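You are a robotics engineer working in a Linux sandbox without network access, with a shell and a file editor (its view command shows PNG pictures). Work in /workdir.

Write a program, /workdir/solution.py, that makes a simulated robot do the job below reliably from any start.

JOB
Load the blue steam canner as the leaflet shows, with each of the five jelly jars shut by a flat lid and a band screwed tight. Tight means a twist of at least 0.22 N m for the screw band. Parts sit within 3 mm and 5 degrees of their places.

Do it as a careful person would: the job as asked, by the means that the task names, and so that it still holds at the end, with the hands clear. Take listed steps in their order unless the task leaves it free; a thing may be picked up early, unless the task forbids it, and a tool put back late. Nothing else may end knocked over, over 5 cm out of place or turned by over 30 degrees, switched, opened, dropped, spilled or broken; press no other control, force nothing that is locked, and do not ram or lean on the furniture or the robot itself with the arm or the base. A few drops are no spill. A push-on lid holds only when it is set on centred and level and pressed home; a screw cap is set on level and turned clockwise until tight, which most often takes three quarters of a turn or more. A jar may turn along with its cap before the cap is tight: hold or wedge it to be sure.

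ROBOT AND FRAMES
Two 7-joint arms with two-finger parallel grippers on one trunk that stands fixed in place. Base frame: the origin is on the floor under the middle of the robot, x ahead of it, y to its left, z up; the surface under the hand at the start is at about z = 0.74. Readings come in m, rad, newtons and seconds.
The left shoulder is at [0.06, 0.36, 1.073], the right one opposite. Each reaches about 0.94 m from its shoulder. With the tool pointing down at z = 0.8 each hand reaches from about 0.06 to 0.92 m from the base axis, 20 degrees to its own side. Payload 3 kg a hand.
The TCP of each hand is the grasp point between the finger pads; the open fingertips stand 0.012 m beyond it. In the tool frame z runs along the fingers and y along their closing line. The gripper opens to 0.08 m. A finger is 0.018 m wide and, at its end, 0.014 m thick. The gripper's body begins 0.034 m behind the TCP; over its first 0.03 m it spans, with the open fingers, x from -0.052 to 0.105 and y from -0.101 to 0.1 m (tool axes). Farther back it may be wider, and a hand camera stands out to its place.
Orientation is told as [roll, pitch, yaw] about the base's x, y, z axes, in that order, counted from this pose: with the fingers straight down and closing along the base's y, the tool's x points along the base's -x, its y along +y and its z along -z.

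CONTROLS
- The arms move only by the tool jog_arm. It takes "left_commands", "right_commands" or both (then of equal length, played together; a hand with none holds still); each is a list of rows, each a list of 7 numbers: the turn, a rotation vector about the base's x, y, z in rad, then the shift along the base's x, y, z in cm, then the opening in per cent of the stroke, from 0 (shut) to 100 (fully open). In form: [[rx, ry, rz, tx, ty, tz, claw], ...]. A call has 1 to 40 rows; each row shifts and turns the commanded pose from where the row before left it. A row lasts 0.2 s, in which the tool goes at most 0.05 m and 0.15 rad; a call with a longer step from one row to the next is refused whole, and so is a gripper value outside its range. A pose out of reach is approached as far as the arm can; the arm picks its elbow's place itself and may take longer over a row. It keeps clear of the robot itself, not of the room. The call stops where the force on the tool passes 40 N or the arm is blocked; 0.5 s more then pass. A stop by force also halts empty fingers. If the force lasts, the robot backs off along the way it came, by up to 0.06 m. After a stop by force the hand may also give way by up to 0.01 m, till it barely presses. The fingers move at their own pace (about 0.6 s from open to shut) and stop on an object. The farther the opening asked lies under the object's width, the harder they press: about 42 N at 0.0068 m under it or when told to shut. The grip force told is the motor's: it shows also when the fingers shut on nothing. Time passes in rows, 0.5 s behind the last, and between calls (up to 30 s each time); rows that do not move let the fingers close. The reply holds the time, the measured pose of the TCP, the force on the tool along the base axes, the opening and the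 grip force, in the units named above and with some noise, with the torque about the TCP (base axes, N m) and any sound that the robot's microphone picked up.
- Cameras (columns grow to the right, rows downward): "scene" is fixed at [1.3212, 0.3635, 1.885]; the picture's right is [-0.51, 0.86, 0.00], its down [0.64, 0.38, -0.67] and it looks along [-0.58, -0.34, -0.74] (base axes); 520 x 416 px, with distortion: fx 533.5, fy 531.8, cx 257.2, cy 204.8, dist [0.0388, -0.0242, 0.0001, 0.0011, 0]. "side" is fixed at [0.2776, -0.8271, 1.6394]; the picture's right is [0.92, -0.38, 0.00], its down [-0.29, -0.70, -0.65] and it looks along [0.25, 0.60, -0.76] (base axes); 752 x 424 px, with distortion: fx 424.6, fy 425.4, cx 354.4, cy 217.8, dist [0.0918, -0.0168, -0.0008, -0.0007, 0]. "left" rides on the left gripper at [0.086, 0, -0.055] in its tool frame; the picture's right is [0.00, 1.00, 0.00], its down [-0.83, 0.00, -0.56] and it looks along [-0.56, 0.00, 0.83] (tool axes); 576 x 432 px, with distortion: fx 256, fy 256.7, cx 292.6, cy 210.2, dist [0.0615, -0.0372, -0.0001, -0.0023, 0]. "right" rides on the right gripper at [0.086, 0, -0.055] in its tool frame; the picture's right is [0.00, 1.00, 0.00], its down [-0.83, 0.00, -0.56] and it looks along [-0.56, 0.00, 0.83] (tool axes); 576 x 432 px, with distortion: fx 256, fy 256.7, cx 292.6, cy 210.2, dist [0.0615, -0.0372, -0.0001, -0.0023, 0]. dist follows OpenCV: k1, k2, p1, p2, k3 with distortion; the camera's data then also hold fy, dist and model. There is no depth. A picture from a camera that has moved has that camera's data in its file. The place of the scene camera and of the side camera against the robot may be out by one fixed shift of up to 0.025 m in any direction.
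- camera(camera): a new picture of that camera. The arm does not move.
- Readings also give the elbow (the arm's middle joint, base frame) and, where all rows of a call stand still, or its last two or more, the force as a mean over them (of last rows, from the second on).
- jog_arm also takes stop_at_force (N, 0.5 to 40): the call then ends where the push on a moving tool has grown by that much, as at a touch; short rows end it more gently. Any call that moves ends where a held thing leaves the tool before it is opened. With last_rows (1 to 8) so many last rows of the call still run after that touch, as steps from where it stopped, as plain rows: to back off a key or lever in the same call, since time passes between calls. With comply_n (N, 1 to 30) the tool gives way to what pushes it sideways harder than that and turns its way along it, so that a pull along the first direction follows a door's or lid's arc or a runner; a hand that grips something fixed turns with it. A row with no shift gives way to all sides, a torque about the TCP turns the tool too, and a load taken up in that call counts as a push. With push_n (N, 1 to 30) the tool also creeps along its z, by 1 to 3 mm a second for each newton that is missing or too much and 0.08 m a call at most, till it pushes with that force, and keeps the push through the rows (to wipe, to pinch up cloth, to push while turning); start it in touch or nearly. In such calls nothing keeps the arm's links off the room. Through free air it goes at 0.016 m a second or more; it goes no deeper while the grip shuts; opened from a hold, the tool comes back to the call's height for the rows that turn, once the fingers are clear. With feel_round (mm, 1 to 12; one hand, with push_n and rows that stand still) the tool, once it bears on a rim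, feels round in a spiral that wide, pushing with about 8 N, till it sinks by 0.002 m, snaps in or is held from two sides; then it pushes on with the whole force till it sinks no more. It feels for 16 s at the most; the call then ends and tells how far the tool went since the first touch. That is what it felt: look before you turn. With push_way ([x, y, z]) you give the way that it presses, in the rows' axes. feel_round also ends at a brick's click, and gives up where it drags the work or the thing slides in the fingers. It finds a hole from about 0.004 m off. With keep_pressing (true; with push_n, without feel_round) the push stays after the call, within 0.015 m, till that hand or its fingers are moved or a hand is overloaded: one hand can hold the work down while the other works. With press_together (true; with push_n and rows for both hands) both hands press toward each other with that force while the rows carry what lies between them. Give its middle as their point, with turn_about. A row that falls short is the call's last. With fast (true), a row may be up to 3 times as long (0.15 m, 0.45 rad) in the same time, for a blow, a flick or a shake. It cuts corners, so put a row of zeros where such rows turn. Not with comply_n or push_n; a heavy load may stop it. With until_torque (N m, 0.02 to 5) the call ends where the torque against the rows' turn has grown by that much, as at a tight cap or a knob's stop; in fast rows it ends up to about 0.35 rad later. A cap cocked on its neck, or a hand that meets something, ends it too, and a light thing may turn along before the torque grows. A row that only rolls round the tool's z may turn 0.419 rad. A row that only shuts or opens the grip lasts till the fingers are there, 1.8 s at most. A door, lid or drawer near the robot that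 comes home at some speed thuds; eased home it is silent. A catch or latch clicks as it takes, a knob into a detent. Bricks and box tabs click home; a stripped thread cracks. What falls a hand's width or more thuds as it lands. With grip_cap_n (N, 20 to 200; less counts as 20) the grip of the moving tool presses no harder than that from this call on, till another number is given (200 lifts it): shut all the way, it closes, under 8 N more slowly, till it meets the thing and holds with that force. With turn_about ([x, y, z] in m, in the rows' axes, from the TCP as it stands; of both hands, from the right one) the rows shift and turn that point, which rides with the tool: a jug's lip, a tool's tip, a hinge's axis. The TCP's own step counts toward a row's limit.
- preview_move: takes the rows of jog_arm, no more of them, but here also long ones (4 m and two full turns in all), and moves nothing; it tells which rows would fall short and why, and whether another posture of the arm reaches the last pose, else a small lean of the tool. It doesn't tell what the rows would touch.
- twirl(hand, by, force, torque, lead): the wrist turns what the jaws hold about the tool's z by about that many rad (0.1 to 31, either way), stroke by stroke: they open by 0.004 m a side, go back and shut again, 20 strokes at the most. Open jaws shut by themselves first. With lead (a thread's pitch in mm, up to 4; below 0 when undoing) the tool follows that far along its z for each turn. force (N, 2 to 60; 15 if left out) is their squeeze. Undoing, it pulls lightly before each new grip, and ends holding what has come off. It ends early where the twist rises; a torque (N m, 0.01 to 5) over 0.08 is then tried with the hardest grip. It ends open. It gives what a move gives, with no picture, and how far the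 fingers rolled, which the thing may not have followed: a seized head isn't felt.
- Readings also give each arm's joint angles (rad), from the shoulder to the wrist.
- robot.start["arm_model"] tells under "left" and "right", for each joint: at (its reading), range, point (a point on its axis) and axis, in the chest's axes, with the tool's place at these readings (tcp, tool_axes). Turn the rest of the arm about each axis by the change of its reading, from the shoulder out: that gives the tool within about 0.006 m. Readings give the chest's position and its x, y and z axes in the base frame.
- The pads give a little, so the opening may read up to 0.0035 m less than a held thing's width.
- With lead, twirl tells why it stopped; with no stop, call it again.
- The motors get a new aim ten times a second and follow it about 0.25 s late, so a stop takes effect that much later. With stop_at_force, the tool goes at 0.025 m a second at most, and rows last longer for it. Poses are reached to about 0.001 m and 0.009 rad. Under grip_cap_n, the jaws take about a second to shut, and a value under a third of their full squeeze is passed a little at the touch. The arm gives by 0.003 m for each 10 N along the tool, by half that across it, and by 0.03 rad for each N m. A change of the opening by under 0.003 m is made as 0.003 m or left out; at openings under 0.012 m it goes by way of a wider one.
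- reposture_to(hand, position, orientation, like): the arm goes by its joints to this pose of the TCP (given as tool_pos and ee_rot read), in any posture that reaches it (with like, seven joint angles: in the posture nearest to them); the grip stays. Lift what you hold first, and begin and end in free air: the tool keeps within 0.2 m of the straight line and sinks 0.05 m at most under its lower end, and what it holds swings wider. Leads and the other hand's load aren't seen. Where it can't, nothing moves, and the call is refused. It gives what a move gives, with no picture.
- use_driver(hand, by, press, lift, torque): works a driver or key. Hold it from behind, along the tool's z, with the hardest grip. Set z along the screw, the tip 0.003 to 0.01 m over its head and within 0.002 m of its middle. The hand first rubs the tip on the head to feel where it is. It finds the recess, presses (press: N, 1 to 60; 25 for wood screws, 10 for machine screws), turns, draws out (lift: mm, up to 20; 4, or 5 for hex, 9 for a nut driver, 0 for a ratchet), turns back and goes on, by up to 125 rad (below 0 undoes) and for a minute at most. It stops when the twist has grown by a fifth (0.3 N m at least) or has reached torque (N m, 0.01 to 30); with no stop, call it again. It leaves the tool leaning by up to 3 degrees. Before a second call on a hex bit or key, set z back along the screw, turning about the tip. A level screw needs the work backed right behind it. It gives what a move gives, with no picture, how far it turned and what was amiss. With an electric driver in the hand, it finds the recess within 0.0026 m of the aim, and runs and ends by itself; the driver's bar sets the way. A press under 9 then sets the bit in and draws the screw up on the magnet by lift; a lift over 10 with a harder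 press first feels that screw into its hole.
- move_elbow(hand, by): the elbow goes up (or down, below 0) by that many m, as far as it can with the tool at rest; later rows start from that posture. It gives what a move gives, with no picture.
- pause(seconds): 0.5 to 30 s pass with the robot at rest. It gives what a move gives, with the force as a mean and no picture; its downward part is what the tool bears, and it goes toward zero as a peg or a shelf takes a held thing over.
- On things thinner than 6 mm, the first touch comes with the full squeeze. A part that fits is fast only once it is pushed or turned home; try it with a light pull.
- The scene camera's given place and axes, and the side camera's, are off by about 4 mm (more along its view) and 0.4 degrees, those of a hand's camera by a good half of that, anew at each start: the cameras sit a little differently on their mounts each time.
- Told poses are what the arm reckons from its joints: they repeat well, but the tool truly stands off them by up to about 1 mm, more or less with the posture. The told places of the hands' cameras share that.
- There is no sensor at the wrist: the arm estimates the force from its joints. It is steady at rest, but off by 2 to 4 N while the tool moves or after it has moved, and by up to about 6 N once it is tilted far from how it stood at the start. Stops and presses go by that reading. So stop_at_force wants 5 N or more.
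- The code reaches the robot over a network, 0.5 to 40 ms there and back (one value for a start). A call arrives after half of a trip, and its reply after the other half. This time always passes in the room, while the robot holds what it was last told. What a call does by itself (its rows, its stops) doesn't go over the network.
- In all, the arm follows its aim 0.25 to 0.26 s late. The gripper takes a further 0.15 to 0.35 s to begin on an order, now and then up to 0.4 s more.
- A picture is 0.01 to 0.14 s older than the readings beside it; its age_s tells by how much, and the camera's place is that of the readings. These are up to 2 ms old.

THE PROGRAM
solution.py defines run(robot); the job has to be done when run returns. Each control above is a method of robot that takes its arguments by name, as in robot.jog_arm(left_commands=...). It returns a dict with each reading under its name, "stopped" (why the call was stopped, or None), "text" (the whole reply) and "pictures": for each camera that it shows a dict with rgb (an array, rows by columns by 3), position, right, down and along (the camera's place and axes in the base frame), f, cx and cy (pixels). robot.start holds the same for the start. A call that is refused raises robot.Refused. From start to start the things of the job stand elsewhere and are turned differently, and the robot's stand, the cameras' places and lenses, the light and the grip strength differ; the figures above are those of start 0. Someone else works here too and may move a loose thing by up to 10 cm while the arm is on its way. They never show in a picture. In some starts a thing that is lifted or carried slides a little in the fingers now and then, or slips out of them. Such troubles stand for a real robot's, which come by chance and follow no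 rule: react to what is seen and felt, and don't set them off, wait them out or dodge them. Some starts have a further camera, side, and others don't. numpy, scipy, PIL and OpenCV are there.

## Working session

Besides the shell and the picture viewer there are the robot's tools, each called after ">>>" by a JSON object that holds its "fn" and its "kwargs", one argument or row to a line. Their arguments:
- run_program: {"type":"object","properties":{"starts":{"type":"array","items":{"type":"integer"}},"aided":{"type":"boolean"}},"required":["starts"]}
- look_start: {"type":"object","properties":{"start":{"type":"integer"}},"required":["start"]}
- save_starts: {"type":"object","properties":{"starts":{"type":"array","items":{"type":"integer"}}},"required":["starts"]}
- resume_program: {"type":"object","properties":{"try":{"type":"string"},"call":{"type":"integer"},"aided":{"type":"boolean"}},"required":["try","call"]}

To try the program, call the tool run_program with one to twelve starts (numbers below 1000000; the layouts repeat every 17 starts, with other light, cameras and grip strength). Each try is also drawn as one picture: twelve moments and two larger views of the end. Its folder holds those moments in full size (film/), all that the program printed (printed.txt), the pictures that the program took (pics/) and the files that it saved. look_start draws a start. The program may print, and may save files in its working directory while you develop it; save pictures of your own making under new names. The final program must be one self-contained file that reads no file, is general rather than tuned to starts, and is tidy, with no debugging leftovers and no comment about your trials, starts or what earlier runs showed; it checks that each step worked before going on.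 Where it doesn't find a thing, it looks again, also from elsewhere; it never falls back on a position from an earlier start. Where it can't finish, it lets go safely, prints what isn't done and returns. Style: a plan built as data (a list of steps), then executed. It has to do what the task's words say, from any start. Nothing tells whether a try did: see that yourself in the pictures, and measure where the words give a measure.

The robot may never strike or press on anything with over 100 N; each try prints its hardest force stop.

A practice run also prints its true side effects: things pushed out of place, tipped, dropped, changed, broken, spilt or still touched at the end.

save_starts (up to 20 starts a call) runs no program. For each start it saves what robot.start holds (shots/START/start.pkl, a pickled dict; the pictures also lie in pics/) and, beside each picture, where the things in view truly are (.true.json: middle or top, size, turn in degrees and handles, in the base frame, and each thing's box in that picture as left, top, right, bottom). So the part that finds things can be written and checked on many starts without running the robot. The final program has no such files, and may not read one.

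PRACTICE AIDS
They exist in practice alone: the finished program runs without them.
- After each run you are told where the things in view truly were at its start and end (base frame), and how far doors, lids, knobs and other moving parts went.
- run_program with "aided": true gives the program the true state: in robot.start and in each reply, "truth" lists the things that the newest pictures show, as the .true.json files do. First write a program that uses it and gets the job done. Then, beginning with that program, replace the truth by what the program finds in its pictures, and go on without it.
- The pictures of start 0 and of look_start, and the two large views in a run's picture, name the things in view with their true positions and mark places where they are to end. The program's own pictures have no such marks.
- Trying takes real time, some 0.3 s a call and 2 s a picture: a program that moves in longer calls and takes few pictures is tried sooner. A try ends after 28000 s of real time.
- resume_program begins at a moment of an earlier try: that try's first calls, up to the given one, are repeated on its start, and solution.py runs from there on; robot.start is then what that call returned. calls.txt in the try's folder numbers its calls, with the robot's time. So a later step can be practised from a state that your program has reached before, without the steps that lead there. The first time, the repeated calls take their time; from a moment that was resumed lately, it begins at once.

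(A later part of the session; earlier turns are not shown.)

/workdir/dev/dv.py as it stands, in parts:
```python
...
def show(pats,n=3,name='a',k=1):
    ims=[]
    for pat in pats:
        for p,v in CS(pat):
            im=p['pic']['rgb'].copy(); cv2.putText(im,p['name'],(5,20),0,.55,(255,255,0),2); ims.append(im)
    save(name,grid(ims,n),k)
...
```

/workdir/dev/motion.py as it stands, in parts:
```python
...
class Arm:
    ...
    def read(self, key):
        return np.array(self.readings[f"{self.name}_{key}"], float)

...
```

>>> {"fn": "run_program", "kwargs": {
  "starts": [3,10,11,12,13,14,15,16,1,2],
  "aided": true
}}

```text
start 3: the program ran to its end; ended at 2310 s after 1508 calls; force stops 0; side effects: none; picture: runs/020_start3/film.png
truly, at the start (base frame, m): canner pan middle [0.708, -0.039, 0.759], turned -90.0 degrees; jar rack middle [0.751, -0.399, 0.771], turned -90.0 degrees; small jelly jar middle [0.479, 0.318, 0.769], turned -164.0 degrees; flat sealing lid middle [0.504, -0.137, 0.76], turned -87.0 degrees; small jelly jar middle [0.563, 0.278, 0.769], turned -95.0 degrees; flat sealing lid middle [0.508, -0.2, 0.76], turned -87.0 degrees; small jelly jar middle [0.493, 0.193, 0.769], turned -100.0 degrees; flat sealing lid middle [0.512, -0.263, 0.76], turned -87.0 degrees; small jelly jar middle [0.498, 0.08, 0.769], turned 77.0 degrees; flat sealing lid middle [0.515, -0.326, 0.76], turned -87.0 degrees; small jelly jar middle [0.72, 0.141, 0.769], turned 20.0 degrees; flat sealing lid middle [0.519, -0.389, 0.76], turned -87.0 degrees; glass canner dome middle [0.759, 0.347, 0.787], turned -118.0 degrees; dial thermometer middle [0.835, -0.239, 0.752], turned 141.0 degrees; screw band middle [0.595, -0.18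, 0.746], turned -90.0 degrees; screw band middle [0.595, -0.26, 0.746], turned -90.0 degrees
truly, at the end (base frame, m): canner pan middle [0.708, -0.039, 0.759], turned -90.0 degrees; jar rack middle [0.709, -0.037, 0.775], turned -60.0 degrees; small jelly jar middle [0.769, -0.042, 0.784], turned -153.0 degrees; flat sealing lid middle [0.733, 0.018, 0.813], turned -122.0 degrees; small jelly jar middle [0.722, -0.095, 0.784], turned 155.0 degrees; flat sealing lid middle [0.722, -0.095, 0.813], turned 117.0 degrees; small jelly jar middle [0.733, 0.019, 0.784], turned 144.0 degrees; flat sealing lid middle [0.665, 0.004, 0.813], turned 162.0 degrees; small jelly jar middle [0.658, -0.067, 0.784], turned 55.0 degrees; flat sealing lid middle [0.658, -0.067, 0.813], turned 117.0 degrees; small jelly jar middle [0.665, 0.004, 0.784], turned -34.0 degrees; flat sealing lid middle [0.77, -0.043, 0.813], turned -117.0 degrees; glass canner dome middle [0.709, -0.039, 0.815], turned -149.0 degrees; dial thermometer middle [0.837, -0.233, 0.752], turned 140.0 degrees; screw band middle [0.733, 0.019, 0.81], turned -118.0 degrees; screw band middle [0.658, -0.067, 0.81], turned -99.0 degrees
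jar 1 into the rack: the jar isn't where it was
thermometer into the dome: the right arm was short of its reach
thermometer into the dome: the right arm was short of its reach
thermometer into the dome: the right arm was short of its reach
thermometer into the dome: the right arm was short of its reach
Not done: thermometer into the dome.

start 10: the program crashed; ended at 175 s after 92 calls; force stops 0; side effects: none; picture: runs/020_start10/film.png
truly, at the start (base frame, m): canner pan middle [0.613, -0.033, 0.759], turned -88.0 degrees; jar rack middle [0.72, -0.455, 0.771], turned -76.0 degrees; small jelly jar middle [0.46, 0.397, 0.769], turned -19.0 degrees; flat sealing lid middle [0.408, -0.162, 0.76], turned -93.0 degrees; small jelly jar middle [0.457, 0.314, 0.769], turned 116.0 degrees; flat sealing lid middle [0.405, -0.225, 0.76], turned -93.0 degrees; small jelly jar middle [0.468, 0.217, 0.769], turned -97.0 degrees; flat sealing lid middle [0.401, -0.288, 0.76], turned -93.0 degrees; small jelly jar middle [0.44, 0.023, 0.769], turned 175.0 degrees; flat sealing lid middle [0.398, -0.35, 0.76], turned -93.0 degrees; small jelly jar middle [0.631, 0.136, 0.769], turned -73.0 degrees; flat sealing lid middle [0.394, -0.413, 0.76], turned -93.0 degrees; glass canner dome middle [0.648, 0.323, 0.787], turned -106.0 degrees; dial thermometer middle [0.727, -0.341, 0.763], turned 88.0 degrees; screw band middle [0.497, -0.192, 0.746], turned -91.0 degrees; screw band middle [0.495, -0.26, 0.746], turned -90.0 degrees
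truly, at the end (base frame, m): canner pan middle [0.613, -0.033, 0.759], turned -88.0 degrees; jar rack middle [0.614, -0.033, 0.775], turned -34.0 degrees; small jelly jar middle [0.651, -0.08, 0.784], turned -34.0 degrees; flat sealing lid middle [0.408, -0.162, 0.76], turned -93.0 degrees; small jelly jar middle [0.457, 0.314, 0.769], turned 116.0 degrees; flat sealing lid middle [0.405, -0.225, 0.76], turned -93.0 degrees; small jelly jar middle [0.671, -0.013, 0.784], turned -140.0 degrees; flat sealing lid middle [0.401, -0.288, 0.76], turned -93.0 degrees; small jelly jar middle [0.44, 0.023, 0.769], turned 175.0 degrees; flat sealing lid middle [0.398, -0.35, 0.76], turned -93.0 degrees; small jelly jar middle [0.631, 0.136, 0.769], turned -73.0 degrees; flat sealing lid middle [0.394, -0.413, 0.76], turned -93.0 degrees; glass canner dome middle [0.648, 0.323, 0.787], turned -106.0 degrees; dial thermometer middle [0.727, -0.341, 0.763], turned 88.0 degrees; screw band middle [0.497, -0.192, 0.746], turned -91.0 degrees; screw band middle [0.495, -0.26, 0.746], turned -90.0 degrees
tep: carry_out(robot, job, step), plan))
                                                 ~~~~~~~~~^^^^^^^^^^^^^^^^^^
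  File "solution.py", line 1244, in carry_out
    _save(job, step); return _carry2(robot, job, step)
                             ~~~~~~~^^^^^^^^^^^^^^^^^^
  File "solution.py", line 1230, in carry_out
    _S["tag"] = step.name.replace(" ", "-")[:8].strip("-"); t = time.process_time(); LOG("STEP #%d" % _S["n"], step.name); r = _carry(robot, job, step); LOG("   cpu %.1f" % (time.process_time() - t)); return r
                                                                                                                               ~~~~~~^^^^^^^^^^^^^^^^^^
  File "solution.py", line 1130, in carry_out
    step.action()
    ~~~~~~~~~~~^^
  File "solution.py", line 879, in load_jar
    axes = self.fetch(arm, "jar", seat)
  File "solution.py", line 747, in fetch
    number, pick, place = self.choose(arm, feet + part.grip * UP, seat + part.grip * UP, part.opening, part.lean)
                          ~~~~~~~~~~~^^^^^^^^^^^^^^^^^^^^^^^^^^^^^^^^^^^^^^^^^^^^^^^^^^^^^^^^^^^^^^^^^^^^^^^^^^^^
  File "solution.py", line 1208, in g
    r = f(self, *a, **k); LOG("#%d" % _S["n"], name, _f(a) if name != "lower" else a[0].hold.kind, "->", _f(r) if r is not None else "", after(self, *a) if after else ""); return r
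                                                     ~~^^^
  File "solution.py", line 1157, in _f
    if isinstance(v, (list, tuple)): return "[" + " ".join(_f(x) for x in v) + "]"
                                                  ~~~~~~~~^^^^^^^^^^^^^^^^^^
  File "solution.py", line 1157, in <genexpr>
    if isinstance(v, (list, tuple)): return "[" + " ".join(_f(x) for x in v) + "]"
                                                           ~~^^^
  File "solution.py", line 1156, in _f
    if isinstance(v, np.ndarray) and v.shape == (3, 3): return "A(%.2f,%.2f)" % (yaw_of(v), np.arcsin(np.clip(-v[2, 0], -1, 1)))
                                                                                 ~~~~~~^^^
  File "solution.py", line 419, in yaw_of
    _, _, z, w = Rotation.from_matrix(axes @ TOOL_DOWN).as_quat()
                 ~~~~~~~~~~~~~~~~~~~~^^^^^^^^^^^^^^^^^^
  File "scipy/spatial/transform/_rotation.pyx", line 1143, in scipy.spatial.transform._rotation.Rotation.from_matrix
ValueError: Non-positive determinant (left-handed or null coordinate frame) in rotation matrix 0: [[-0.438  0.022 -0.785]
 [-0.456  0.314 -0.785]
 [-0.63   0.136 -0.785]].

start 11: the program ran to its end; ended at 1426 s after 807 calls; force stops 0; side effects: none; picture: runs/020_start11/film.png
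truly, at the start (base frame, m): canner pan middle [0.68, 0.057, 0.759], turned -87.0 degrees; jar rack middle [0.715, -0.284, 0.771], turned -86.0 degrees; small jelly jar middle [0.477, 0.345, 0.769], turned 76.0 degrees; flat sealing lid middle [0.473, -0.094, 0.76], turned -90.0 degrees; small jelly jar middle [0.578, 0.404, 0.769], turned -101.0 degrees; flat sealing lid middle [0.473, -0.157, 0.76], turned -90.0 degrees; small jelly jar middle [0.571, 0.332, 0.769], turned 1.0 degrees; flat sealing lid middle [0.473, -0.22, 0.76], turned -90.0 degrees; small jelly jar middle [0.491, 0.144, 0.769], turned -133.0 degrees; flat sealing lid middle [0.473, -0.283, 0.76], turned -90.0 degrees; small jelly jar middle [0.682, 0.244, 0.769], turned 86.0 degrees; flat sealing lid middle [0.473, -0.346, 0.76], turned -90.0 degrees; glass canner dome middle [0.788, 0.462, 0.787], turned 74.0 degrees; dial thermometer middle [0.754, -0.044, 0.763], turned -47.0 degrees; screw band middle [0.507, 0.053, 0.746], turned 176.0 degrees; screw band middle [0.548, -0.167, 0.746], turned -95.0 degrees
truly, at the end (base frame, m): canner pan middle [0.68, 0.058, 0.759], turned -88.0 degrees; jar rack middle [0.681, 0.058, 0.775], turned -104.0 degrees; small jelly jar middle [0.623, 0.074, 0.784], turned -26.0 degrees; flat sealing lid middle [0.677, 0.117, 0.813], turned -49.0 degrees; small jelly jar middle [0.677, 0.117, 0.784], turned -30.0 degrees; flat sealing lid middle [0.721, 0.012, 0.813], turned -110.0 degrees; small jelly jar middle [0.721, 0.012, 0.784], turned -39.0 degrees; flat sealing lid middle [0.623, 0.074, 0.813], turned 166.0 degrees; small jelly jar middle [0.649, 0.007, 0.784], turned 95.0 degrees; flat sealing lid middle [0.737, 0.082, 0.813], turned -139.0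 degrees; small jelly jar middle [0.737, 0.082, 0.784], turned -46.0 degrees; flat sealing lid middle [0.649, 0.008, 0.813], turned 80.0 degrees; glass canner dome middle [0.681, 0.058, 0.815], turned 41.0 degrees; dial thermometer middle [0.68, 0.058, 0.849], turned 98.0 degrees; screw band middle [0.677, 0.117, 0.81], turned -4.0 degrees; screw band middle [0.721, 0.012, 0.81], turned 54.0 degrees
band 1 on its jar: the band isn't where it was
The canner is loaded.

start 12: the program crashed; ended at 299 s after 149 calls; force stops 0; side effects: none; picture: runs/020_start12/film.png
truly, at the start (base frame, m): canner pan middle [0.76, -0.14, 0.759], turned -90.0 degrees; jar rack middle [0.871, -0.561, 0.771], turned 162.0 degrees; small jelly jar middle [0.557, 0.311, 0.769], turned 179.0 degrees; flat sealing lid middle [0.543, -0.207, 0.76], turned -89.0 degrees; small jelly jar middle [0.573, 0.181, 0.769], turned -62.0 degrees; flat sealing lid middle [0.544, -0.27, 0.76], turned -89.0 degrees; small jelly jar middle [0.685, 0.014, 0.769], turned -88.0 degrees; flat sealing lid middle [0.546, -0.333, 0.76], turned -89.0 degrees; small jelly jar middle [0.564, -0.054, 0.769], turned -78.0 degrees; flat sealing lid middle [0.547, -0.396, 0.76], turned -89.0 degrees; small jelly jar middle [0.814, 0.013, 0.769], turned -176.0 degrees; flat sealing lid middle [0.548, -0.459, 0.76], turned -89.0 degrees; glass canner dome middle [0.814, 0.219, 0.787], turned -162.0 degrees; dial thermometer middle [0.742, -0.395, 0.763], turned 43.0 degrees; screw band middle [0.631, -0.289, 0.746], turned -95.0 degrees; screw band middle [0.645, -0.36, 0.746], turned -90.0 degrees
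truly, at the end (base frame, m): canner pan middle [0.76, -0.14, 0.759], turned -90.0 degrees; jar rack middle [0.759, -0.139, 0.775], turned 149.0 degrees; small jelly jar middle [0.557, 0.311, 0.769], turned 179.0 degrees; flat sealing lid middle [0.543, -0.207, 0.76], turned -89.0 degrees; small jelly jar middle [0.573, 0.181, 0.769], turned -62.0 degrees; flat sealing lid middle [0.544, -0.27, 0.76], turned -89.0 degrees; small jelly jar middle [0.704, -0.163, 0.784], turned -40.0 degrees; flat sealing lid middle [0.546, -0.333, 0.76], turned -89.0 degrees; small jelly jar middle [0.79, -0.088, 0.784], turned -116.0 degrees; flat sealing lid middle [0.547, -0.396, 0.76], turned -89.0 degrees; small jelly jar middle [0.814, 0.013, 0.769], turned -176.0 degrees; flat sealing lid middle [0.548, -0.459, 0.76], turned -89.0 degrees; glass canner dome middle [0.814, 0.219, 0.787], turned -162.0 degrees; dial thermometer middle [0.742, -0.395, 0.763], turned 43.0 degrees; screw band middle [0.631, -0.289, 0.746], turned -95.0 degrees; screw band middle [0.645, -0.36, 0.746], turned -90.0 degrees
tep: carry_out(robot, job, step), plan))
                                                 ~~~~~~~~~^^^^^^^^^^^^^^^^^^
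  File "solution.py", line 1244, in carry_out
    _save(job, step); return _carry2(robot, job, step)
                             ~~~~~~~^^^^^^^^^^^^^^^^^^
  File "solution.py", line 1230, in carry_out
    _S["tag"] = step.name.replace(" ", "-")[:8].strip("-"); t = time.process_time(); LOG("STEP #%d" % _S["n"], step.name); r = _carry(robot, job, step); LOG("   cpu %.1f" % (time.process_time() - t)); return r
                                                                                                                               ~~~~~~^^^^^^^^^^^^^^^^^^
  File "solution.py", line 1130, in carry_out
    step.action()
    ~~~~~~~~~~~^^
  File "solution.py", line 879, in load_jar
    axes = self.fetch(arm, "jar", seat)
  File "solution.py", line 747, in fetch
    number, pick, place = self.choose(arm, feet + part.grip * UP, seat + part.grip * UP, part.opening, part.lean)
                          ~~~~~~~~~~~^^^^^^^^^^^^^^^^^^^^^^^^^^^^^^^^^^^^^^^^^^^^^^^^^^^^^^^^^^^^^^^^^^^^^^^^^^^^
  File "solution.py", line 1208, in g
    r = f(self, *a, **k); LOG("#%d" % _S["n"], name, _f(a) if name != "lower" else a[0].hold.kind, "->", _f(r) if r is not None else "", after(self, *a) if after else ""); return r
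                                                     ~~^^^
  File "solution.py", line 1157, in _f
    if isinstance(v, (list, tuple)): return "[" + " ".join(_f(x) for x in v) + "]"
                                                  ~~~~~~~~^^^^^^^^^^^^^^^^^^
  File "solution.py", line 1157, in <genexpr>
    if isinstance(v, (list, tuple)): return "[" + " ".join(_f(x) for x in v) + "]"
                                                           ~~^^^
  File "solution.py", line 1156, in _f
    if isinstance(v, np.ndarray) and v.shape == (3, 3): return "A(%.2f,%.2f)" % (yaw_of(v), np.arcsin(np.clip(-v[2, 0], -1, 1)))
                                                                                 ~~~~~~^^^
  File "solution.py", line 419, in yaw_of
    _, _, z, w = Rotation.from_matrix(axes @ TOOL_DOWN).as_quat()
                 ~~~~~~~~~~~~~~~~~~~~^^^^^^^^^^^^^^^^^^
  File "scipy/spatial/transform/_rotation.pyx", line 1143, in scipy.spatial.transform._rotation.Rotation.from_matrix
ValueError: Non-positive determinant (left-handed or null coordinate frame) in rotation matrix 0: [[-0.57   0.182 -0.785]
 [-0.55   0.314 -0.785]
 [-0.81   0.014 -0.785]].

start 13: the program crashed; ended at 180 s after 94 calls; force stops 0; side effects: none; picture: runs/020_start13/film.png
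truly, at the start (base frame, m): canner pan middle [0.591, -0.089, 0.759], turned -90.0 degrees; jar rack middle [0.699, -0.524, 0.771], turned 89.0 degrees; small jelly jar middle [0.422, 0.346, 0.769], turned 20.0 degrees; flat sealing lid middle [0.397, -0.224, 0.76], turned -86.0 degrees; small jelly jar middle [0.43, 0.237, 0.769], turned -150.0 degrees; flat sealing lid middle [0.402, -0.286, 0.76], turned -86.0 degrees; small jelly jar middle [0.402, 0.152, 0.769], turned -85.0 degrees; flat sealing lid middle [0.407, -0.349, 0.76], turned -86.0 degrees; small jelly jar middle [0.407, -0.073, 0.769], turned -86.0 degrees; flat sealing lid middle [0.411, -0.412, 0.76], turned -86.0 degrees; small jelly jar middle [0.631, 0.117, 0.769], turned -1.0 degrees; flat sealing lid middle [0.416, -0.475, 0.76], turned -86.0 degrees; glass canner dome middle [0.634, 0.315, 0.787], turned 161.0 degrees; dial thermometer middle [0.767, -0.163, 0.752], turned 3.0 degrees; screw band middle [0.495, -0.23, 0.746], turned -90.0 degrees; screw band middle [0.577, -0.346, 0.746], turned -120.0 degrees
truly, at the end (base frame, m): canner pan middle [0.591, -0.089, 0.759], turned -90.0 degrees; jar rack middle [0.591, -0.089, 0.775], turned 130.0 degrees; small jelly jar middle [0.577, -0.148, 0.784], turned -46.0 degrees; flat sealing lid middle [0.397, -0.224, 0.76], turned -86.0 degrees; small jelly jar middle [0.43, 0.237, 0.769], turned -150.0 degrees; flat sealing lid middle [0.402, -0.286, 0.76], turned -86.0 degrees; small jelly jar middle [0.402, 0.152, 0.769], turned -85.0 degrees; flat sealing lid middle [0.407, -0.349, 0.76], turned -86.0 degrees; small jelly jar middle [0.643, -0.121, 0.784], turned -74.0 degrees; flat sealing lid middle [0.411, -0.412, 0.76], turned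 -86.0 degrees; small jelly jar middle [0.631, 0.117, 0.769], turned -1.0 degrees; flat sealing lid middle [0.416, -0.475, 0.76], turned -86.0 degrees; glass canner dome middle [0.634, 0.315, 0.787], turned 161.0 degrees; dial thermometer middle [0.767, -0.163, 0.752], turned 3.0 degrees; screw band middle [0.495, -0.23, 0.746], turned -90.0 degrees; screw band middle [0.577, -0.346, 0.746], turned -120.0 degrees
tep: carry_out(robot, job, step), plan))
                                                 ~~~~~~~~~^^^^^^^^^^^^^^^^^^
  File "solution.py", line 1244, in carry_out
    _save(job, step); return _carry2(robot, job, step)
                             ~~~~~~~^^^^^^^^^^^^^^^^^^
  File "solution.py", line 1230, in carry_out
    _S["tag"] = step.name.replace(" ", "-")[:8].strip("-"); t = time.process_time(); LOG("STEP #%d" % _S["n"], step.name); r = _carry(robot, job, step); LOG("   cpu %.1f" % (time.process_time() - t)); return r
                                                                                                                               ~~~~~~^^^^^^^^^^^^^^^^^^
  File "solution.py", line 1130, in carry_out
    step.action()
    ~~~~~~~~~~~^^
  File "solution.py", line 879, in load_jar
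    axes = self.fetch(arm, "jar", seat)
  File "solution.py", line 747, in fetch
    number, pick, place = self.choose(arm, feet + part.grip * UP, seat + part.grip * UP, part.opening, part.lean)
                          ~~~~~~~~~~~^^^^^^^^^^^^^^^^^^^^^^^^^^^^^^^^^^^^^^^^^^^^^^^^^^^^^^^^^^^^^^^^^^^^^^^^^^^^
  File "solution.py", line 1208, in g
    r = f(self, *a, **k); LOG("#%d" % _S["n"], name, _f(a) if name != "lower" else a[0].hold.kind, "->", _f(r) if r is not None else "", after(self, *a) if after else ""); return r
                                                     ~~^^^
  File "solution.py", line 1157, in _f
    if isinstance(v, (list, tuple)): return "[" + " ".join(_f(x) for x in v) + "]"
                                                  ~~~~~~~~^^^^^^^^^^^^^^^^^^
  File "solution.py", line 1157, in <genexpr>
    if isinstance(v, (list, tuple)): return "[" + " ".join(_f(x) for x in v) + "]"
                                                           ~~^^^
  File "solution.py", line 1156, in _f
    if isinstance(v, np.ndarray) and v.shape == (3, 3): return "A(%.2f,%.2f)" % (yaw_of(v), np.arcsin(np.clip(-v[2, 0], -1, 1)))
                                                                                 ~~~~~~^^^
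  File "solution.py", line 419, in yaw_of
    _, _, z, w = Rotation.from_matrix(axes @ TOOL_DOWN).as_quat()
                 ~~~~~~~~~~~~~~~~~~~~^^^^^^^^^^^^^^^^^^
  File "scipy/spatial/transform/_rotation.pyx", line 1143, in scipy.spatial.transform._rotation.Rotation.from_matrix
ValueError: Non-positive determinant (left-handed or null coordinate frame) in rotation matrix 0: [[-0.402  0.154 -0.785]
 [-0.428  0.236 -0.785]
 [-0.63   0.118 -0.785]].

start 14: the program crashed; ended at 847 s after 516 calls; force stops 0; side effects: none; picture: runs/020_start14/film.png
truly, at the start (base frame, m): canner pan middle [0.752, -0.041, 0.759], turned -94.0 degrees; jar rack middle [0.768, -0.485, 0.771], turned 62.0 degrees; small jelly jar middle [0.522, 0.449, 0.769], turned -102.0 degrees; flat sealing lid middle [0.508, -0.198, 0.76], turned -92.0 degrees; small jelly jar middle [0.645, 0.244, 0.769], turned -165.0 degrees; flat sealing lid middle [0.506, -0.261, 0.76], turned -92.0 degrees; small jelly jar middle [0.521, 0.215, 0.769], turned 76.0 degrees; flat sealing lid middle [0.503, -0.324, 0.76], turned -92.0 degrees; small jelly jar middle [0.54, 0.017, 0.769], turned 178.0 degrees; flat sealing lid middle [0.501, -0.387, 0.76], turned -92.0 degrees; small jelly jar middle [0.595, 0.13, 0.769], turned -104.0 degrees; flat sealing lid middle [0.499, -0.45, 0.76], turned -92.0 degrees; glass canner dome middle [0.907, 0.315, 0.787], turned -28.0 degrees; dial thermometer middle [0.891, -0.309, 0.763], turned 133.0 degrees; screw band middle [0.526, -0.113, 0.746], turned -65.0 degrees; screw band middle [0.592, -0.221, 0.746], turned 100.0 degrees
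truly, at the end (base frame, m): canner pan middle [0.752, -0.041, 0.759], turned -94.0 degrees; jar rack middle [0.754, -0.04, 0.775], turned 114.0 degrees; small jelly jar middle [0.809, -0.015, 0.784], turned 130.0 degrees; flat sealing lid middle [0.809, -0.015, 0.813], turned 126.0 degrees; small jelly jar middle [0.695, -0.027, 0.784], turned -126.0 degrees; flat sealing lid middle [0.724, -0.092, 0.813], turned -122.0 degrees; small jelly jar middle [0.724, -0.091, 0.784], turned 141.0 degrees; flat sealing lid middle [0.795, -0.083, 0.813], turned 145.0 degrees; small jelly jar middle [0.795, -0.083, 0.784], turned -113.0 degrees; flat sealing lid middle [0.749, 0.02, 0.813], turned 16.0 degrees; small jelly jar middle [0.749, 0.02, 0.784], turned -172.0 degrees; flat sealing lid middle [0.695, -0.027, 0.813], turned 90.0 degrees; glass canner dome middle [0.907, 0.315, 0.787], turned -28.0 degrees; dial thermometer middle [0.891, -0.309, 0.763], turned 133.0 degrees; screw band middle [0.795, -0.083, 0.81], turned -114.0 degrees; screw band middle [0.592, -0.221, 0.746], turned 100.0 degrees
ep), plan))
                                                 ~~~~~~~~~^^^^^^^^^^^^^^^^^^
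  File "solution.py", line 1244, in carry_out
    _save(job, step); return _carry2(robot, job, step)
                             ~~~~~~~^^^^^^^^^^^^^^^^^^
  File "solution.py", line 1230, in carry_out
    _S["tag"] = step.name.replace(" ", "-")[:8].strip("-"); t = time.process_time(); LOG("STEP #%d" % _S["n"], step.name); r = _carry(robot, job, step); LOG("   cpu %.1f" % (time.process_time() - t)); return r
                                                                                                                               ~~~~~~^^^^^^^^^^^^^^^^^^
  File "solution.py", line 1130, in carry_out
    step.action()
    ~~~~~~~~~~~^^
  File "solution.py", line 909, in load_band
    self.fetch(arm, "band", seat)
    ~~~~~~~~~~^^^^^^^^^^^^^^^^^^^
  File "solution.py", line 747, in fetch
    number, pick, place = self.choose(arm, feet + part.grip * UP, seat + part.grip * UP, part.opening, part.lean)
                          ~~~~~~~~~~~^^^^^^^^^^^^^^^^^^^^^^^^^^^^^^^^^^^^^^^^^^^^^^^^^^^^^^^^^^^^^^^^^^^^^^^^^^^^
  File "solution.py", line 1208, in g
    r = f(self, *a, **k); LOG("#%d" % _S["n"], name, _f(a) if name != "lower" else a[0].hold.kind, "->", _f(r) if r is not None else "", after(self, *a) if after else ""); return r
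                                                     ~~^^^
  File "solution.py", line 1157, in _f
    if isinstance(v, (list, tuple)): return "[" + " ".join(_f(x) for x in v) + "]"
                                                  ~~~~~~~~^^^^^^^^^^^^^^^^^^
  File "solution.py", line 1157, in <genexpr>
    if isinstance(v, (list, tuple)): return "[" + " ".join(_f(x) for x in v) + "]"
                                                           ~~^^^
  File "solution.py", line 1156, in _f
    if isinstance(v, np.ndarray) and v.shape == (3, 3): return "A(%.2f,%.2f)" % (yaw_of(v), np.arcsin(np.clip(-v[2, 0], -1, 1)))
                                                                                 ~~~~~~^^^
  File "solution.py", line 419, in yaw_of
    _, _, z, w = Rotation.from_matrix(axes @ TOOL_DOWN).as_quat()
                 ~~~~~~~~~~~~~~~~~~~~^^^^^^^^^^^^^^^^^^
  File "scipy/spatial/transform/_rotation.pyx", line 1143, in scipy.spatial.transform._rotation.Rotation.from_matrix
ValueError: Non-positive determinant (left-handed or null coordinate frame) in rotation matrix 0: [[-0.63  -0.302 -0.755]
 [-0.586 -0.384 -0.755]
 [-0.592 -0.224 -0.755]].

start 15: the program ran to its end; ended at 270 s after 105 calls; force stops 0; side effects: none; picture: runs/020_start15/film.png
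truly, at the start (base frame, m): canner pan middle [0.694, 0.02, 0.759], turned -90.0 degrees; jar rack middle [0.767, -0.353, 0.771], turned -94.0 degrees; small jelly jar middle [0.634, 0.388, 0.769], turned -103.0 degrees; flat sealing lid middle [0.521, -0.145, 0.76], turned -91.0 degrees; small jelly jar middle [0.533, 0.44, 0.769], turned -13.0 degrees; flat sealing lid middle [0.52, -0.208, 0.76], turned -91.0 degrees; small jelly jar middle [0.613, 0.298, 0.769], turned -24.0 degrees; flat sealing lid middle [0.518, -0.271, 0.76], turned -91.0 degrees; small jelly jar middle [0.51, 0.168, 0.769], turned -70.0 degrees; flat sealing lid middle [0.517, -0.334, 0.76], turned -91.0 degrees; small jelly jar middle [0.597, 0.207, 0.769], turned -158.0 degrees; flat sealing lid middle [0.515, -0.397, 0.76], turned -91.0 degrees; glass canner dome middle [0.872, 0.387, 0.787], turned -70.0 degrees; dial thermometer middle [0.56, -0.044, 0.763], turned 154.0 degrees; screw band middle [0.595, -0.13, 0.746], turned -90.0 degrees; screw band middle [0.595, -0.21, 0.746], turned -90.0 degrees
truly, at the end (base frame, m): canner pan middle [0.694, 0.02, 0.759], turned -90.0 degrees; jar rack middle [0.767, -0.353, 0.771], turned -94.0 degrees; small jelly jar middle [0.634, 0.388, 0.769], turned -103.0 degrees; flat sealing lid middle [0.521, -0.145, 0.76], turned -91.0 degrees; small jelly jar middle [0.533, 0.44, 0.769], turned -13.0 degrees; flat sealing lid middle [0.52, -0.208, 0.76], turned -91.0 degrees; small jelly jar middle [0.613, 0.298, 0.769], turned -24.0 degrees; flat sealing lid middle [0.518, -0.271, 0.76], turned -91.0 degrees; small jelly jar middle [0.51, 0.168, 0.769], turned -70.0 degrees; flat sealing lid middle [0.517, -0.334, 0.76], turned -91.0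 degrees; small jelly jar middle [0.597, 0.207, 0.769], turned -158.0 degrees; flat sealing lid middle [0.515, -0.397, 0.76], turned -91.0 degrees; glass canner dome middle [0.872, 0.387, 0.787], turned -70.0 degrees; dial thermometer middle [0.56, -0.044, 0.763], turned 154.0 degrees; screw band middle [0.595, -0.13, 0.746], turned -90.0 degrees; screw band middle [0.595, -0.21, 0.746], turned -90.0 degrees
check the right camera: the rack's holes aren't clear
check the right camera: the rack's holes aren't clear
check the right camera: the rack's holes aren't clear
check the right camera: the rack's holes aren't clear
Not done: check the right camera, rack into the pan, check the left camera, jar 1 into the rack, jar 2 into the rack, jar 3 into the rack, jar 4 into

start 16: the program crashed; ended at 317 s after 193 calls; force stops 0; side effects: none; picture: runs/020_start16/film.png
truly, at the start (base frame, m): canner pan middle [0.583, -0.022, 0.759], turned -88.0 degrees; jar rack middle [0.653, -0.452, 0.771], turned 178.0 degrees; small jelly jar middle [0.539, 0.27, 0.769], turned 28.0 degrees; flat sealing lid middle [0.401, -0.131, 0.76], turned -89.0 degrees; small jelly jar middle [0.411, 0.297, 0.769], turned -147.0 degrees; flat sealing lid middle [0.402, -0.194, 0.76], turned -89.0 degrees; small jelly jar middle [0.407, 0.165, 0.769], turned -88.0 degrees; flat sealing lid middle [0.404, -0.257, 0.76], turned -89.0 degrees; small jelly jar middle [0.395, -0.022, 0.769], turned 62.0 degrees; flat sealing lid middle [0.405, -0.32, 0.76], turned -89.0 degrees; small jelly jar middle [0.639, 0.156, 0.769], turned -93.0 degrees; flat sealing lid middle [0.406, -0.383, 0.76], turned -89.0 degrees; glass canner dome middle [0.717, 0.355, 0.787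], turned -15.0 degrees; dial thermometer middle [0.739, -0.298, 0.763], turned -176.0 degrees; screw band middle [0.495, -0.18, 0.746], turned -90.0 degrees; screw band middle [0.512, -0.248, 0.746], turned -90.0 degrees
truly, at the end (base frame, m): canner pan middle [0.583, -0.022, 0.759], turned -88.0 degrees; jar rack middle [0.584, -0.021, 0.775], turned -140.0 degrees; small jelly jar middle [0.588, -0.08, 0.784], turned -14.0 degrees; flat sealing lid middle [0.615, 0.03, 0.813], turned -41.0 degrees; small jelly jar middle [0.643, -0.035, 0.784], turned -106.0 degrees; flat sealing lid middle [0.643, -0.035, 0.813], turned -107.0 degrees; small jelly jar middle [0.546, 0.025, 0.784], turned -64.0 degrees; flat sealing lid middle [0.404, -0.257, 0.76], turned -89.0 degrees; small jelly jar middle [0.529, -0.043, 0.784], turned 123.0 degrees; flat sealing lid middle [0.405, -0.32, 0.76], turned -89.0 degrees; small jelly jar middle [0.615, 0.03, 0.784], turned -142.0 degrees; flat sealing lid middle [0.406, -0.383, 0.76], turned -89.0 degrees; glass canner dome middle [0.717, 0.355, 0.787], turned -15.0 degrees; dial thermometer middle [0.739, -0.298, 0.763], turned -176.0 degrees; screw band middle [0.495, -0.18, 0.746], turned -90.0 degrees; screw band middle [0.512, -0.248, 0.746], turned -90.0 degrees
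_out(robot, job, step), plan))
                                                 ~~~~~~~~~^^^^^^^^^^^^^^^^^^
  File "solution.py", line 1244, in carry_out
    _save(job, step); return _carry2(robot, job, step)
                             ~~~~~~~^^^^^^^^^^^^^^^^^^
  File "solution.py", line 1230, in carry_out
    _S["tag"] = step.name.replace(" ", "-")[:8].strip("-"); t = time.process_time(); LOG("STEP #%d" % _S["n"], step.name); r = _carry(robot, job, step); LOG("   cpu %.1f" % (time.process_time() - t)); return r
                                                                                                                               ~~~~~~^^^^^^^^^^^^^^^^^^
  File "solution.py", line 1130, in carry_out
    step.action()
    ~~~~~~~~~~~^^
  File "solution.py", line 898, in load_lid
    axes = self.fetch(arm, "lid", above)
  File "solution.py", line 747, in fetch
    number, pick, place = self.choose(arm, feet + part.grip * UP, seat + part.grip * UP, part.opening, part.lean)
                          ~~~~~~~~~~~^^^^^^^^^^^^^^^^^^^^^^^^^^^^^^^^^^^^^^^^^^^^^^^^^^^^^^^^^^^^^^^^^^^^^^^^^^^^
  File "solution.py", line 1208, in g
    r = f(self, *a, **k); LOG("#%d" % _S["n"], name, _f(a) if name != "lower" else a[0].hold.kind, "->", _f(r) if r is not None else "", after(self, *a) if after else ""); return r
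                                                     ~~^^^
  File "solution.py", line 1157, in _f
    if isinstance(v, (list, tuple)): return "[" + " ".join(_f(x) for x in v) + "]"
                                                  ~~~~~~~~^^^^^^^^^^^^^^^^^^
  File "solution.py", line 1157, in <genexpr>
    if isinstance(v, (list, tuple)): return "[" + " ".join(_f(x) for x in v) + "]"
                                                           ~~^^^
  File "solution.py", line 1156, in _f
    if isinstance(v, np.ndarray) and v.shape == (3, 3): return "A(%.2f,%.2f)" % (yaw_of(v), np.arcsin(np.clip(-v[2, 0], -1, 1)))
                                                                                 ~~~~~~^^^
  File "solution.py", line 419, in yaw_of
    _, _, z, w = Rotation.from_matrix(axes @ TOOL_DOWN).as_quat()
                 ~~~~~~~~~~~~~~~~~~~~^^^^^^^^^^^^^^^^^^
  File "scipy/spatial/transform/_rotation.pyx", line 1143, in scipy.spatial.transform._rotation.Rotation.from_matrix
ValueError: Non-positive determinant (left-handed or null coordinate frame) in rotation matrix 0: [[-0.408  -0.386  -0.7685]
 [-0.406  -0.324  -0.7685]
 [-0.744  -0.302  -0.7505]].

start 1: the program crashed; ended at 303 s after 158 calls; force stops 0; side effects: none; picture: runs/020_start1/film.png
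truly, at the start (base frame, m): canner pan middle [0.727, -0.069, 0.759], turned -87.0 degrees; jar rack middle [0.831, -0.478, 0.771], turned -169.0 degrees; small jelly jar middle [0.553, 0.4, 0.769], turned -177.0 degrees; flat sealing lid middle [0.519, -0.249, 0.76], turned -95.0 degrees; small jelly jar middle [0.526, 0.303, 0.769], turned -171.0 degrees; flat sealing lid middle [0.513, -0.311, 0.76], turned -95.0 degrees; small jelly jar middle [0.56, 0.209, 0.769], turned -75.0 degrees; flat sealing lid middle [0.507, -0.374, 0.76], turned -95.0 degrees; small jelly jar middle [0.477, 0.066, 0.769], turned 28.0 degrees; flat sealing lid middle [0.502, -0.437, 0.76], turned -95.0 degrees; small jelly jar middle [0.758, 0.121, 0.769], turned 35.0 degrees; flat sealing lid middle [0.496, -0.5, 0.76], turned -95.0 degrees; glass canner dome middle [0.769, 0.334, 0.787], turned 133.0 degrees; dial thermometer middle [0.6, -0.068, 0.763], turned 175.0 degrees; screw band middle [0.563, -0.128, 0.746], turned -83.0 degrees; screw band middle [0.603, -0.291, 0.746], turned -105.0 degrees
truly, at the end (base frame, m): canner pan middle [0.727, -0.069, 0.759], turned -87.0 degrees; jar rack middle [0.728, -0.069, 0.775], turned -139.0 degrees; small jelly jar middle [0.733, -0.128, 0.784], turned -171.0 degrees; flat sealing lid middle [0.519, -0.249, 0.76], turned -95.0 degrees; small jelly jar middle [0.456, 0.303, 0.766], turned -55.0 degrees; flat sealing lid middle [0.513, -0.311, 0.76], turned -95.0 degrees; small jelly jar middle [0.56, 0.209, 0.769], turned -75.0 degrees; flat sealing lid middle [0.507, -0.374, 0.76], turned -95.0 degrees; small jelly jar middle [0.477, 0.066, 0.769], turned 28.0 degrees; flat sealing lid middle [0.502, -0.437, 0.76], turned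 -95.0 degrees; small jelly jar middle [0.758, 0.121, 0.769], turned 35.0 degrees; flat sealing lid middle [0.496, -0.5, 0.76], turned -95.0 degrees; glass canner dome middle [0.769, 0.334, 0.787], turned 133.0 degrees; dial thermometer middle [0.6, -0.068, 0.763], turned 175.0 degrees; screw band middle [0.563, -0.128, 0.746], turned -83.0 degrees; screw band middle [0.603, -0.291, 0.746], turned -105.0 degrees
                                             ~~~~~~~~~^^^^^^^^^^^^^^^^^^
  File "solution.py", line 1244, in carry_out
    _save(job, step); return _carry2(robot, job, step)
                             ~~~~~~~^^^^^^^^^^^^^^^^^^
  File "solution.py", line 1230, in carry_out
    _S["tag"] = step.name.replace(" ", "-")[:8].strip("-"); t = time.process_time(); LOG("STEP #%d" % _S["n"], step.name); r = _carry(robot, job, step); LOG("   cpu %.1f" % (time.process_time() - t)); return r
                                                                                                                               ~~~~~~^^^^^^^^^^^^^^^^^^
  File "solution.py", line 1130, in carry_out
    step.action()
    ~~~~~~~~~~~^^
  File "solution.py", line 879, in load_jar
    axes = self.fetch(arm, "jar", seat)
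  File "solution.py", line 747, in fetch
    number, pick, place = self.choose(arm, feet + part.grip * UP, seat + part.grip * UP, part.opening, part.lean)
                          ~~~~~~~~~~~^^^^^^^^^^^^^^^^^^^^^^^^^^^^^^^^^^^^^^^^^^^^^^^^^^^^^^^^^^^^^^^^^^^^^^^^^^^^
  File "solution.py", line 1208, in g
    r = f(self, *a, **k); LOG("#%d" % _S["n"], name, _f(a) if name != "lower" else a[0].hold.kind, "->", _f(r) if r is not None else "", after(self, *a) if after else ""); return r
                                                     ~~^^^
  File "solution.py", line 1157, in _f
    if isinstance(v, (list, tuple)): return "[" + " ".join(_f(x) for x in v) + "]"
                                                  ~~~~~~~~^^^^^^^^^^^^^^^^^^
  File "solution.py", line 1157, in <genexpr>
    if isinstance(v, (list, tuple)): return "[" + " ".join(_f(x) for x in v) + "]"
                                                           ~~^^^
  File "solution.py", line 1156, in _f
    if isinstance(v, np.ndarray) and v.shape == (3, 3): return "A(%.2f,%.2f)" % (yaw_of(v), np.arcsin(np.clip(-v[2, 0], -1, 1)))
                                                                                 ~~~~~~^^^
  File "solution.py", line 419, in yaw_of
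    _, _, z, w = Rotation.from_matrix(axes @ TOOL_DOWN).as_quat()
                 ~~~~~~~~~~~~~~~~~~~~^^^^^^^^^^^^^^^^^^
  File "scipy/spatial/transform/_rotation.pyx", line 1143, in scipy.spatial.transform._rotation.Rotation.from_matrix
ValueError: Non-positive determinant (left-handed or null coordinate frame) in rotation matrix 0: [[-0.4766875   0.06603125 -0.785     ]
 [-0.5586875   0.20803125 -0.785     ]
 [-0.7586875   0.11803125 -0.785     ]].

start 2: the program crashed; ended at 371 s after 225 calls; force stops 0; side effects: none; picture: runs/020_start2/film.png
truly, at the start (base frame, m): canner pan middle [0.76, -0.04, 0.759], turned -90.0 degrees; jar rack middle [0.817, -0.427, 0.771], turned 87.0 degrees; small jelly jar middle [0.701, 0.328, 0.769], turned 169.0 degrees; flat sealing lid middle [0.573, -0.194, 0.76], turned -90.0 degrees; small jelly jar middle [0.623, 0.308, 0.769], turned -4.0 degrees; flat sealing lid middle [0.573, -0.257, 0.76], turned -90.0 degrees; small jelly jar middle [0.577, 0.139, 0.769], turned -146.0 degrees; flat sealing lid middle [0.573, -0.32, 0.76], turned -90.0 degrees; small jelly jar middle [0.549, 0.005, 0.769], turned 114.0 degrees; flat sealing lid middle [0.573, -0.383, 0.76], turned -90.0 degrees; small jelly jar middle [0.758, 0.189, 0.769], turned -94.0 degrees; flat sealing lid middle [0.573, -0.446, 0.76], turned -90.0 degrees; glass canner dome middle [0.926, 0.303, 0.787], turned 85.0 degrees; dial thermometer middle [0.648, -0.18, 0.752], turned 59.0 degrees; screw band middle [0.593, -0.105, 0.746], turned -92.0 degrees; screw band middle [0.645, -0.26, 0.746], turned -90.0 degrees
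truly, at the end (base frame, m): canner pan middle [0.76, -0.04, 0.759], turned -90.0 degrees; jar rack middle [0.759, -0.04, 0.775], turned -159.0 degrees; small jelly jar middle [0.739, 0.016, 0.784], turned 143.0 degrees; flat sealing lid middle [0.743, -0.097, 0.813], turned -167.0 degrees; small jelly jar middle [0.807, -0.003, 0.784], turned -45.0 degrees; flat sealing lid middle [0.573, -0.257, 0.76], turned -90.0 degrees; small jelly jar middle [0.809, -0.072, 0.784], turned -62.0 degrees; flat sealing lid middle [0.573, -0.32, 0.76], turned -90.0 degrees; small jelly jar middle [0.743, -0.097, 0.784], turned -91.0 degrees; flat sealing lid middle [0.573, -0.383, 0.76], turned -90.0 degrees; small jelly jar middle [0.7, -0.043, 0.784], turned -22.0 degrees; flat sealing lid middle [0.739, 0.016, 0.813], turned -150.0 degrees; glass canner dome middle [0.926, 0.303, 0.787], turned 85.0 degrees; dial thermometer middle [0.648, -0.18, 0.752], turned 59.0 degrees; screw band middle [0.593, -0.105, 0.746], turned -92.0 degrees; screw band middle [0.645, -0.26, 0.746], turned -90.0 degrees
_out(robot, job, step), plan))
                                                 ~~~~~~~~~^^^^^^^^^^^^^^^^^^
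  File "solution.py", line 1244, in carry_out
    _save(job, step); return _carry2(robot, job, step)
                             ~~~~~~~^^^^^^^^^^^^^^^^^^
  File "solution.py", line 1230, in carry_out
    _S["tag"] = step.name.replace(" ", "-")[:8].strip("-"); t = time.process_time(); LOG("STEP #%d" % _S["n"], step.name); r = _carry(robot, job, step); LOG("   cpu %.1f" % (time.process_time() - t)); return r
                                                                                                                               ~~~~~~^^^^^^^^^^^^^^^^^^
  File "solution.py", line 1130, in carry_out
    step.action()
    ~~~~~~~~~~~^^
  File "solution.py", line 898, in load_lid
    axes = self.fetch(arm, "lid", above)
  File "solution.py", line 747, in fetch
    number, pick, place = self.choose(arm, feet + part.grip * UP, seat + part.grip * UP, part.opening, part.lean)
                          ~~~~~~~~~~~^^^^^^^^^^^^^^^^^^^^^^^^^^^^^^^^^^^^^^^^^^^^^^^^^^^^^^^^^^^^^^^^^^^^^^^^^^^^
  File "solution.py", line 1208, in g
    r = f(self, *a, **k); LOG("#%d" % _S["n"], name, _f(a) if name != "lower" else a[0].hold.kind, "->", _f(r) if r is not None else "", after(self, *a) if after else ""); return r
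                                                     ~~^^^
  File "solution.py", line 1157, in _f
    if isinstance(v, (list, tuple)): return "[" + " ".join(_f(x) for x in v) + "]"
                                                  ~~~~~~~~^^^^^^^^^^^^^^^^^^
  File "solution.py", line 1157, in <genexpr>
    if isinstance(v, (list, tuple)): return "[" + " ".join(_f(x) for x in v) + "]"
                                                           ~~^^^
  File "solution.py", line 1156, in _f
    if isinstance(v, np.ndarray) and v.shape == (3, 3): return "A(%.2f,%.2f)" % (yaw_of(v), np.arcsin(np.clip(-v[2, 0], -1, 1)))
                                                                                 ~~~~~~^^^
  File "solution.py", line 419, in yaw_of
    _, _, z, w = Rotation.from_matrix(axes @ TOOL_DOWN).as_quat()
                 ~~~~~~~~~~~~~~~~~~~~^^^^^^^^^^^^^^^^^^
  File "scipy/spatial/transform/_rotation.pyx", line 1143, in scipy.spatial.transform._rotation.Rotation.from_matrix
ValueError: Non-positive determinant (left-handed or null coordinate frame) in rotation matrix 0: [[-0.572  -0.256  -0.7685]
 [-0.572  -0.318  -0.7685]
 [-0.572  -0.382  -0.7685]].
```

```bash
cd /workdir; sed -i 's/if isinstance(v, np.ndarray) and v.shape == (3, 3):/if isinstance(v, np.ndarray) and v.shape == (3, 3) and abs(np.linalg.det(v) - 1) < 0.01:/' dev/debug.py; dev/lg 020_start1 70 158 170 | grep -v -e serve -e sight_pocket | head -40
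```

```text
 145.7 #73 locate jar [ 0.732 -0.1291] moved [-1.4 0.1] fit 0.46 err [-1. -1.1] z0.755 tilt 0
 145.7 STEP #73 jar 2 into the rack
 145.7 #73 choose [left [[0.522 0.302 0.785]
 [0.474 0.066 0.785]
 [0.556 0.208 0.785]
 [0.756 0.118 0.785]] [ 0.7583 -0.0181 0.8 ] 0.0640 0.4500] -> [0 A(-0.94,0.15) A(-1.26,0.15)] 
 150.2 #75 locate jar [0.5258 0.3026] moved [3.8 0.6] fit 0.45 err [-0.2 -0.4] z0.740 tilt 0
 151.6 #77 locate jar [0.5261 0.3026] moved [0.4 0. ] fit 0.47 err [ 0.1 -0.4] z0.740 tilt 0
 157.8 #81 grasp [left jar [0.5261 0.3026 0.785 ] 0.0510] -> at [0.5258 0.303 0.7845] w 0.0512 true [0.526, 0.304] z0.740 yaw -171 tilt 0
 160.8 #83 left {} [0.5462 0.2644 0.8995] yaw -0.98 F [2. 0.9 2.6] T [-0.02 0.11 -0.05] w 0.0000 stopped in row 6 (left hand): the held thing left the tool; the commanded
 160.8 SOUND ['heard: thud']
 160.8 PRINT #83 jar 2 into the rack: the left arm was stopped in row 6 (left hand): the held thing left the tool; the commanded pose is now the measured one 
 171.0 #89 left reposture_to {'hand': 'left', 'position': [0.42, 0.42, 1.05], 'orientation': [0, 0, 0], 'like': [0.0, -0.55, 0.0, 2.7, 0.0, 1.0, 0.0]} [0.4197 0.4198 1.04
 194.5 #103 choose [left [[0.5267 0.3 0.785 ]
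 [0.4767 0.066 0.785 ]
 [0.5567 0.208 0.785 ]
 [0.7587 0.116 0.785 ]] [ 0.7583 -0.0181 0.8 ] 0.0640 0.4500] -> [0 A(-0.94,0.15) A(-1.26,0.15)] 
 206.1 #105 locate jar [0.5259 0.3012] moved [-0.8 1.2] fit 0.45 err [-0.1 -0.8] z0.740 tilt 0
 207.5 #107 locate jar [0.5258 0.3015] moved [-0.1 0.3] fit 0.49 err [-0.2 -0.5] z0.740 tilt 0
 214.8 #112 grasp [left jar [0.5258 0.3015 0.785 ] 0.0510] -> at [0.5257 0.3015 0.7851] w 0.0510 true [0.526, 0.302] z0.740 yaw -172 tilt 0
 217.2 #114 left {} [0.5251 0.3014 0.9002] yaw -0.94 F [ 0.3 -1.6 1.1] T [0.15 0. 0.04] w 0.0410 stopped in row 4 (left hand): the held thing left the tool; the commanded
 217.2 PRINT #114 jar 2 into the rack: the left arm was stopped in row 4 (left hand): the held thing left the tool; the commanded pose is now the measured one 
 248.5 #133 choose [left [[0.4767 0.066 0.785 ]
 [0.5587 0.208 0.785 ]
 [0.7587 0.118 0.785 ]
 [0.4607 0.292 0.785 ]] [ 0.7583 -0.0181 0.8 ] 0.0640 0.4500] -> [3 A(-0.94,0.15) A(-1.26,0.15)] 
 261.2 #135 locate jar NONE near [0.4607 0.292 0.74 ] true [0.456, 0.303] z0.730 yaw -55 tilt 90
 265.4 #137 locate jar NONE near [0.4607 0.292 0.74 ] true [0.456, 0.303] z0.730 yaw -55 tilt 90
 271.9 #139 locate jar NONE near [0.4607 0.292 0.74 ] true [0.456, 0.303] z0.730 yaw -55 tilt 90
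 271.9 PRINT #139 jar 2 into the rack: the jar isn't where it was 
 285.2 #147 left reposture_to {'hand': 'left', 'position': [0.42, 0.42, 1.05], 'orientation': [0, 0, 0], 'like': [0.0, -0.55, 0.0, 2.7, 0.0, 1.0, 0.0]} [0.42 0.42 1.0501]
```

```bash
cd /workdir; grep -e "find_meter" -e "out of reach" -e rim_grip -e gauge runs/020_start3/log.txt | cut -c1-210 | head -5; grep "find_loose \[lid" runs/020_start16/log.txt | cut -c1-250;  python3 -c "
exec(open('dev/dv.py').read())
show(['020_start15/c00[12]*calib*','020_start1/c013[579]*'],3)
"; ls runs/020_start15 | grep calib | head -4
```

```text
1820.6 #1301 find_meter 0.29 [ 0.8356 -0.2377  0.7516] tilt 63.6 true [0.835, -0.239, 0.752] tilt 65
1820.6 #1301 rim_grip [right [ 0.8196 -0.2334  0.7598] [ 0.8657 -0.2305 -0.4443]] -> [[ 0.8187 -0.2332  0.7626] A(-0.26,0.30)] 
1848.7 #1312 gauge [-0.    -0.     0.003] [-0.7245 -0.      0.6892] -> [ 0.001  -0.0012  0.0033] [-0.7304  0.0081  0.683 ] [0.5384 0.0167 1.0088] tilt 121.1 true [0.537, 0.016, 1.009] tilt 122
1862.4    #1317 right [ 0.6751 -0.0538  0.977 ] ['right hand out of reach, approached as far as the arm can: row 7 (row 7: the arm is stretched; short by 0.002 m and 0.14 rad)']
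1961.7 #1362 find_meter 0.29 [ 0.8355 -0.2366  0.7514] tilt 63.2 true [0.835, -0.238, 0.752] tilt 65
  26.9 #15 find_loose [lid 5] -> [[ 0.408 -0.386  0.758] [ 0.406 -0.324  0.758] [ 0.402 -0.134  0.758] [ 0.744 -0.302  0.74 ] [ 0.402 -0.198  0.758]] 
c0018_check-th_calibrate_camera.pkl
c0020_check-th_calibrate_camera.pkl
c0022_check-th_calibrate_camera.pkl
c0044_check-th_calibrate_camera.pkl
```

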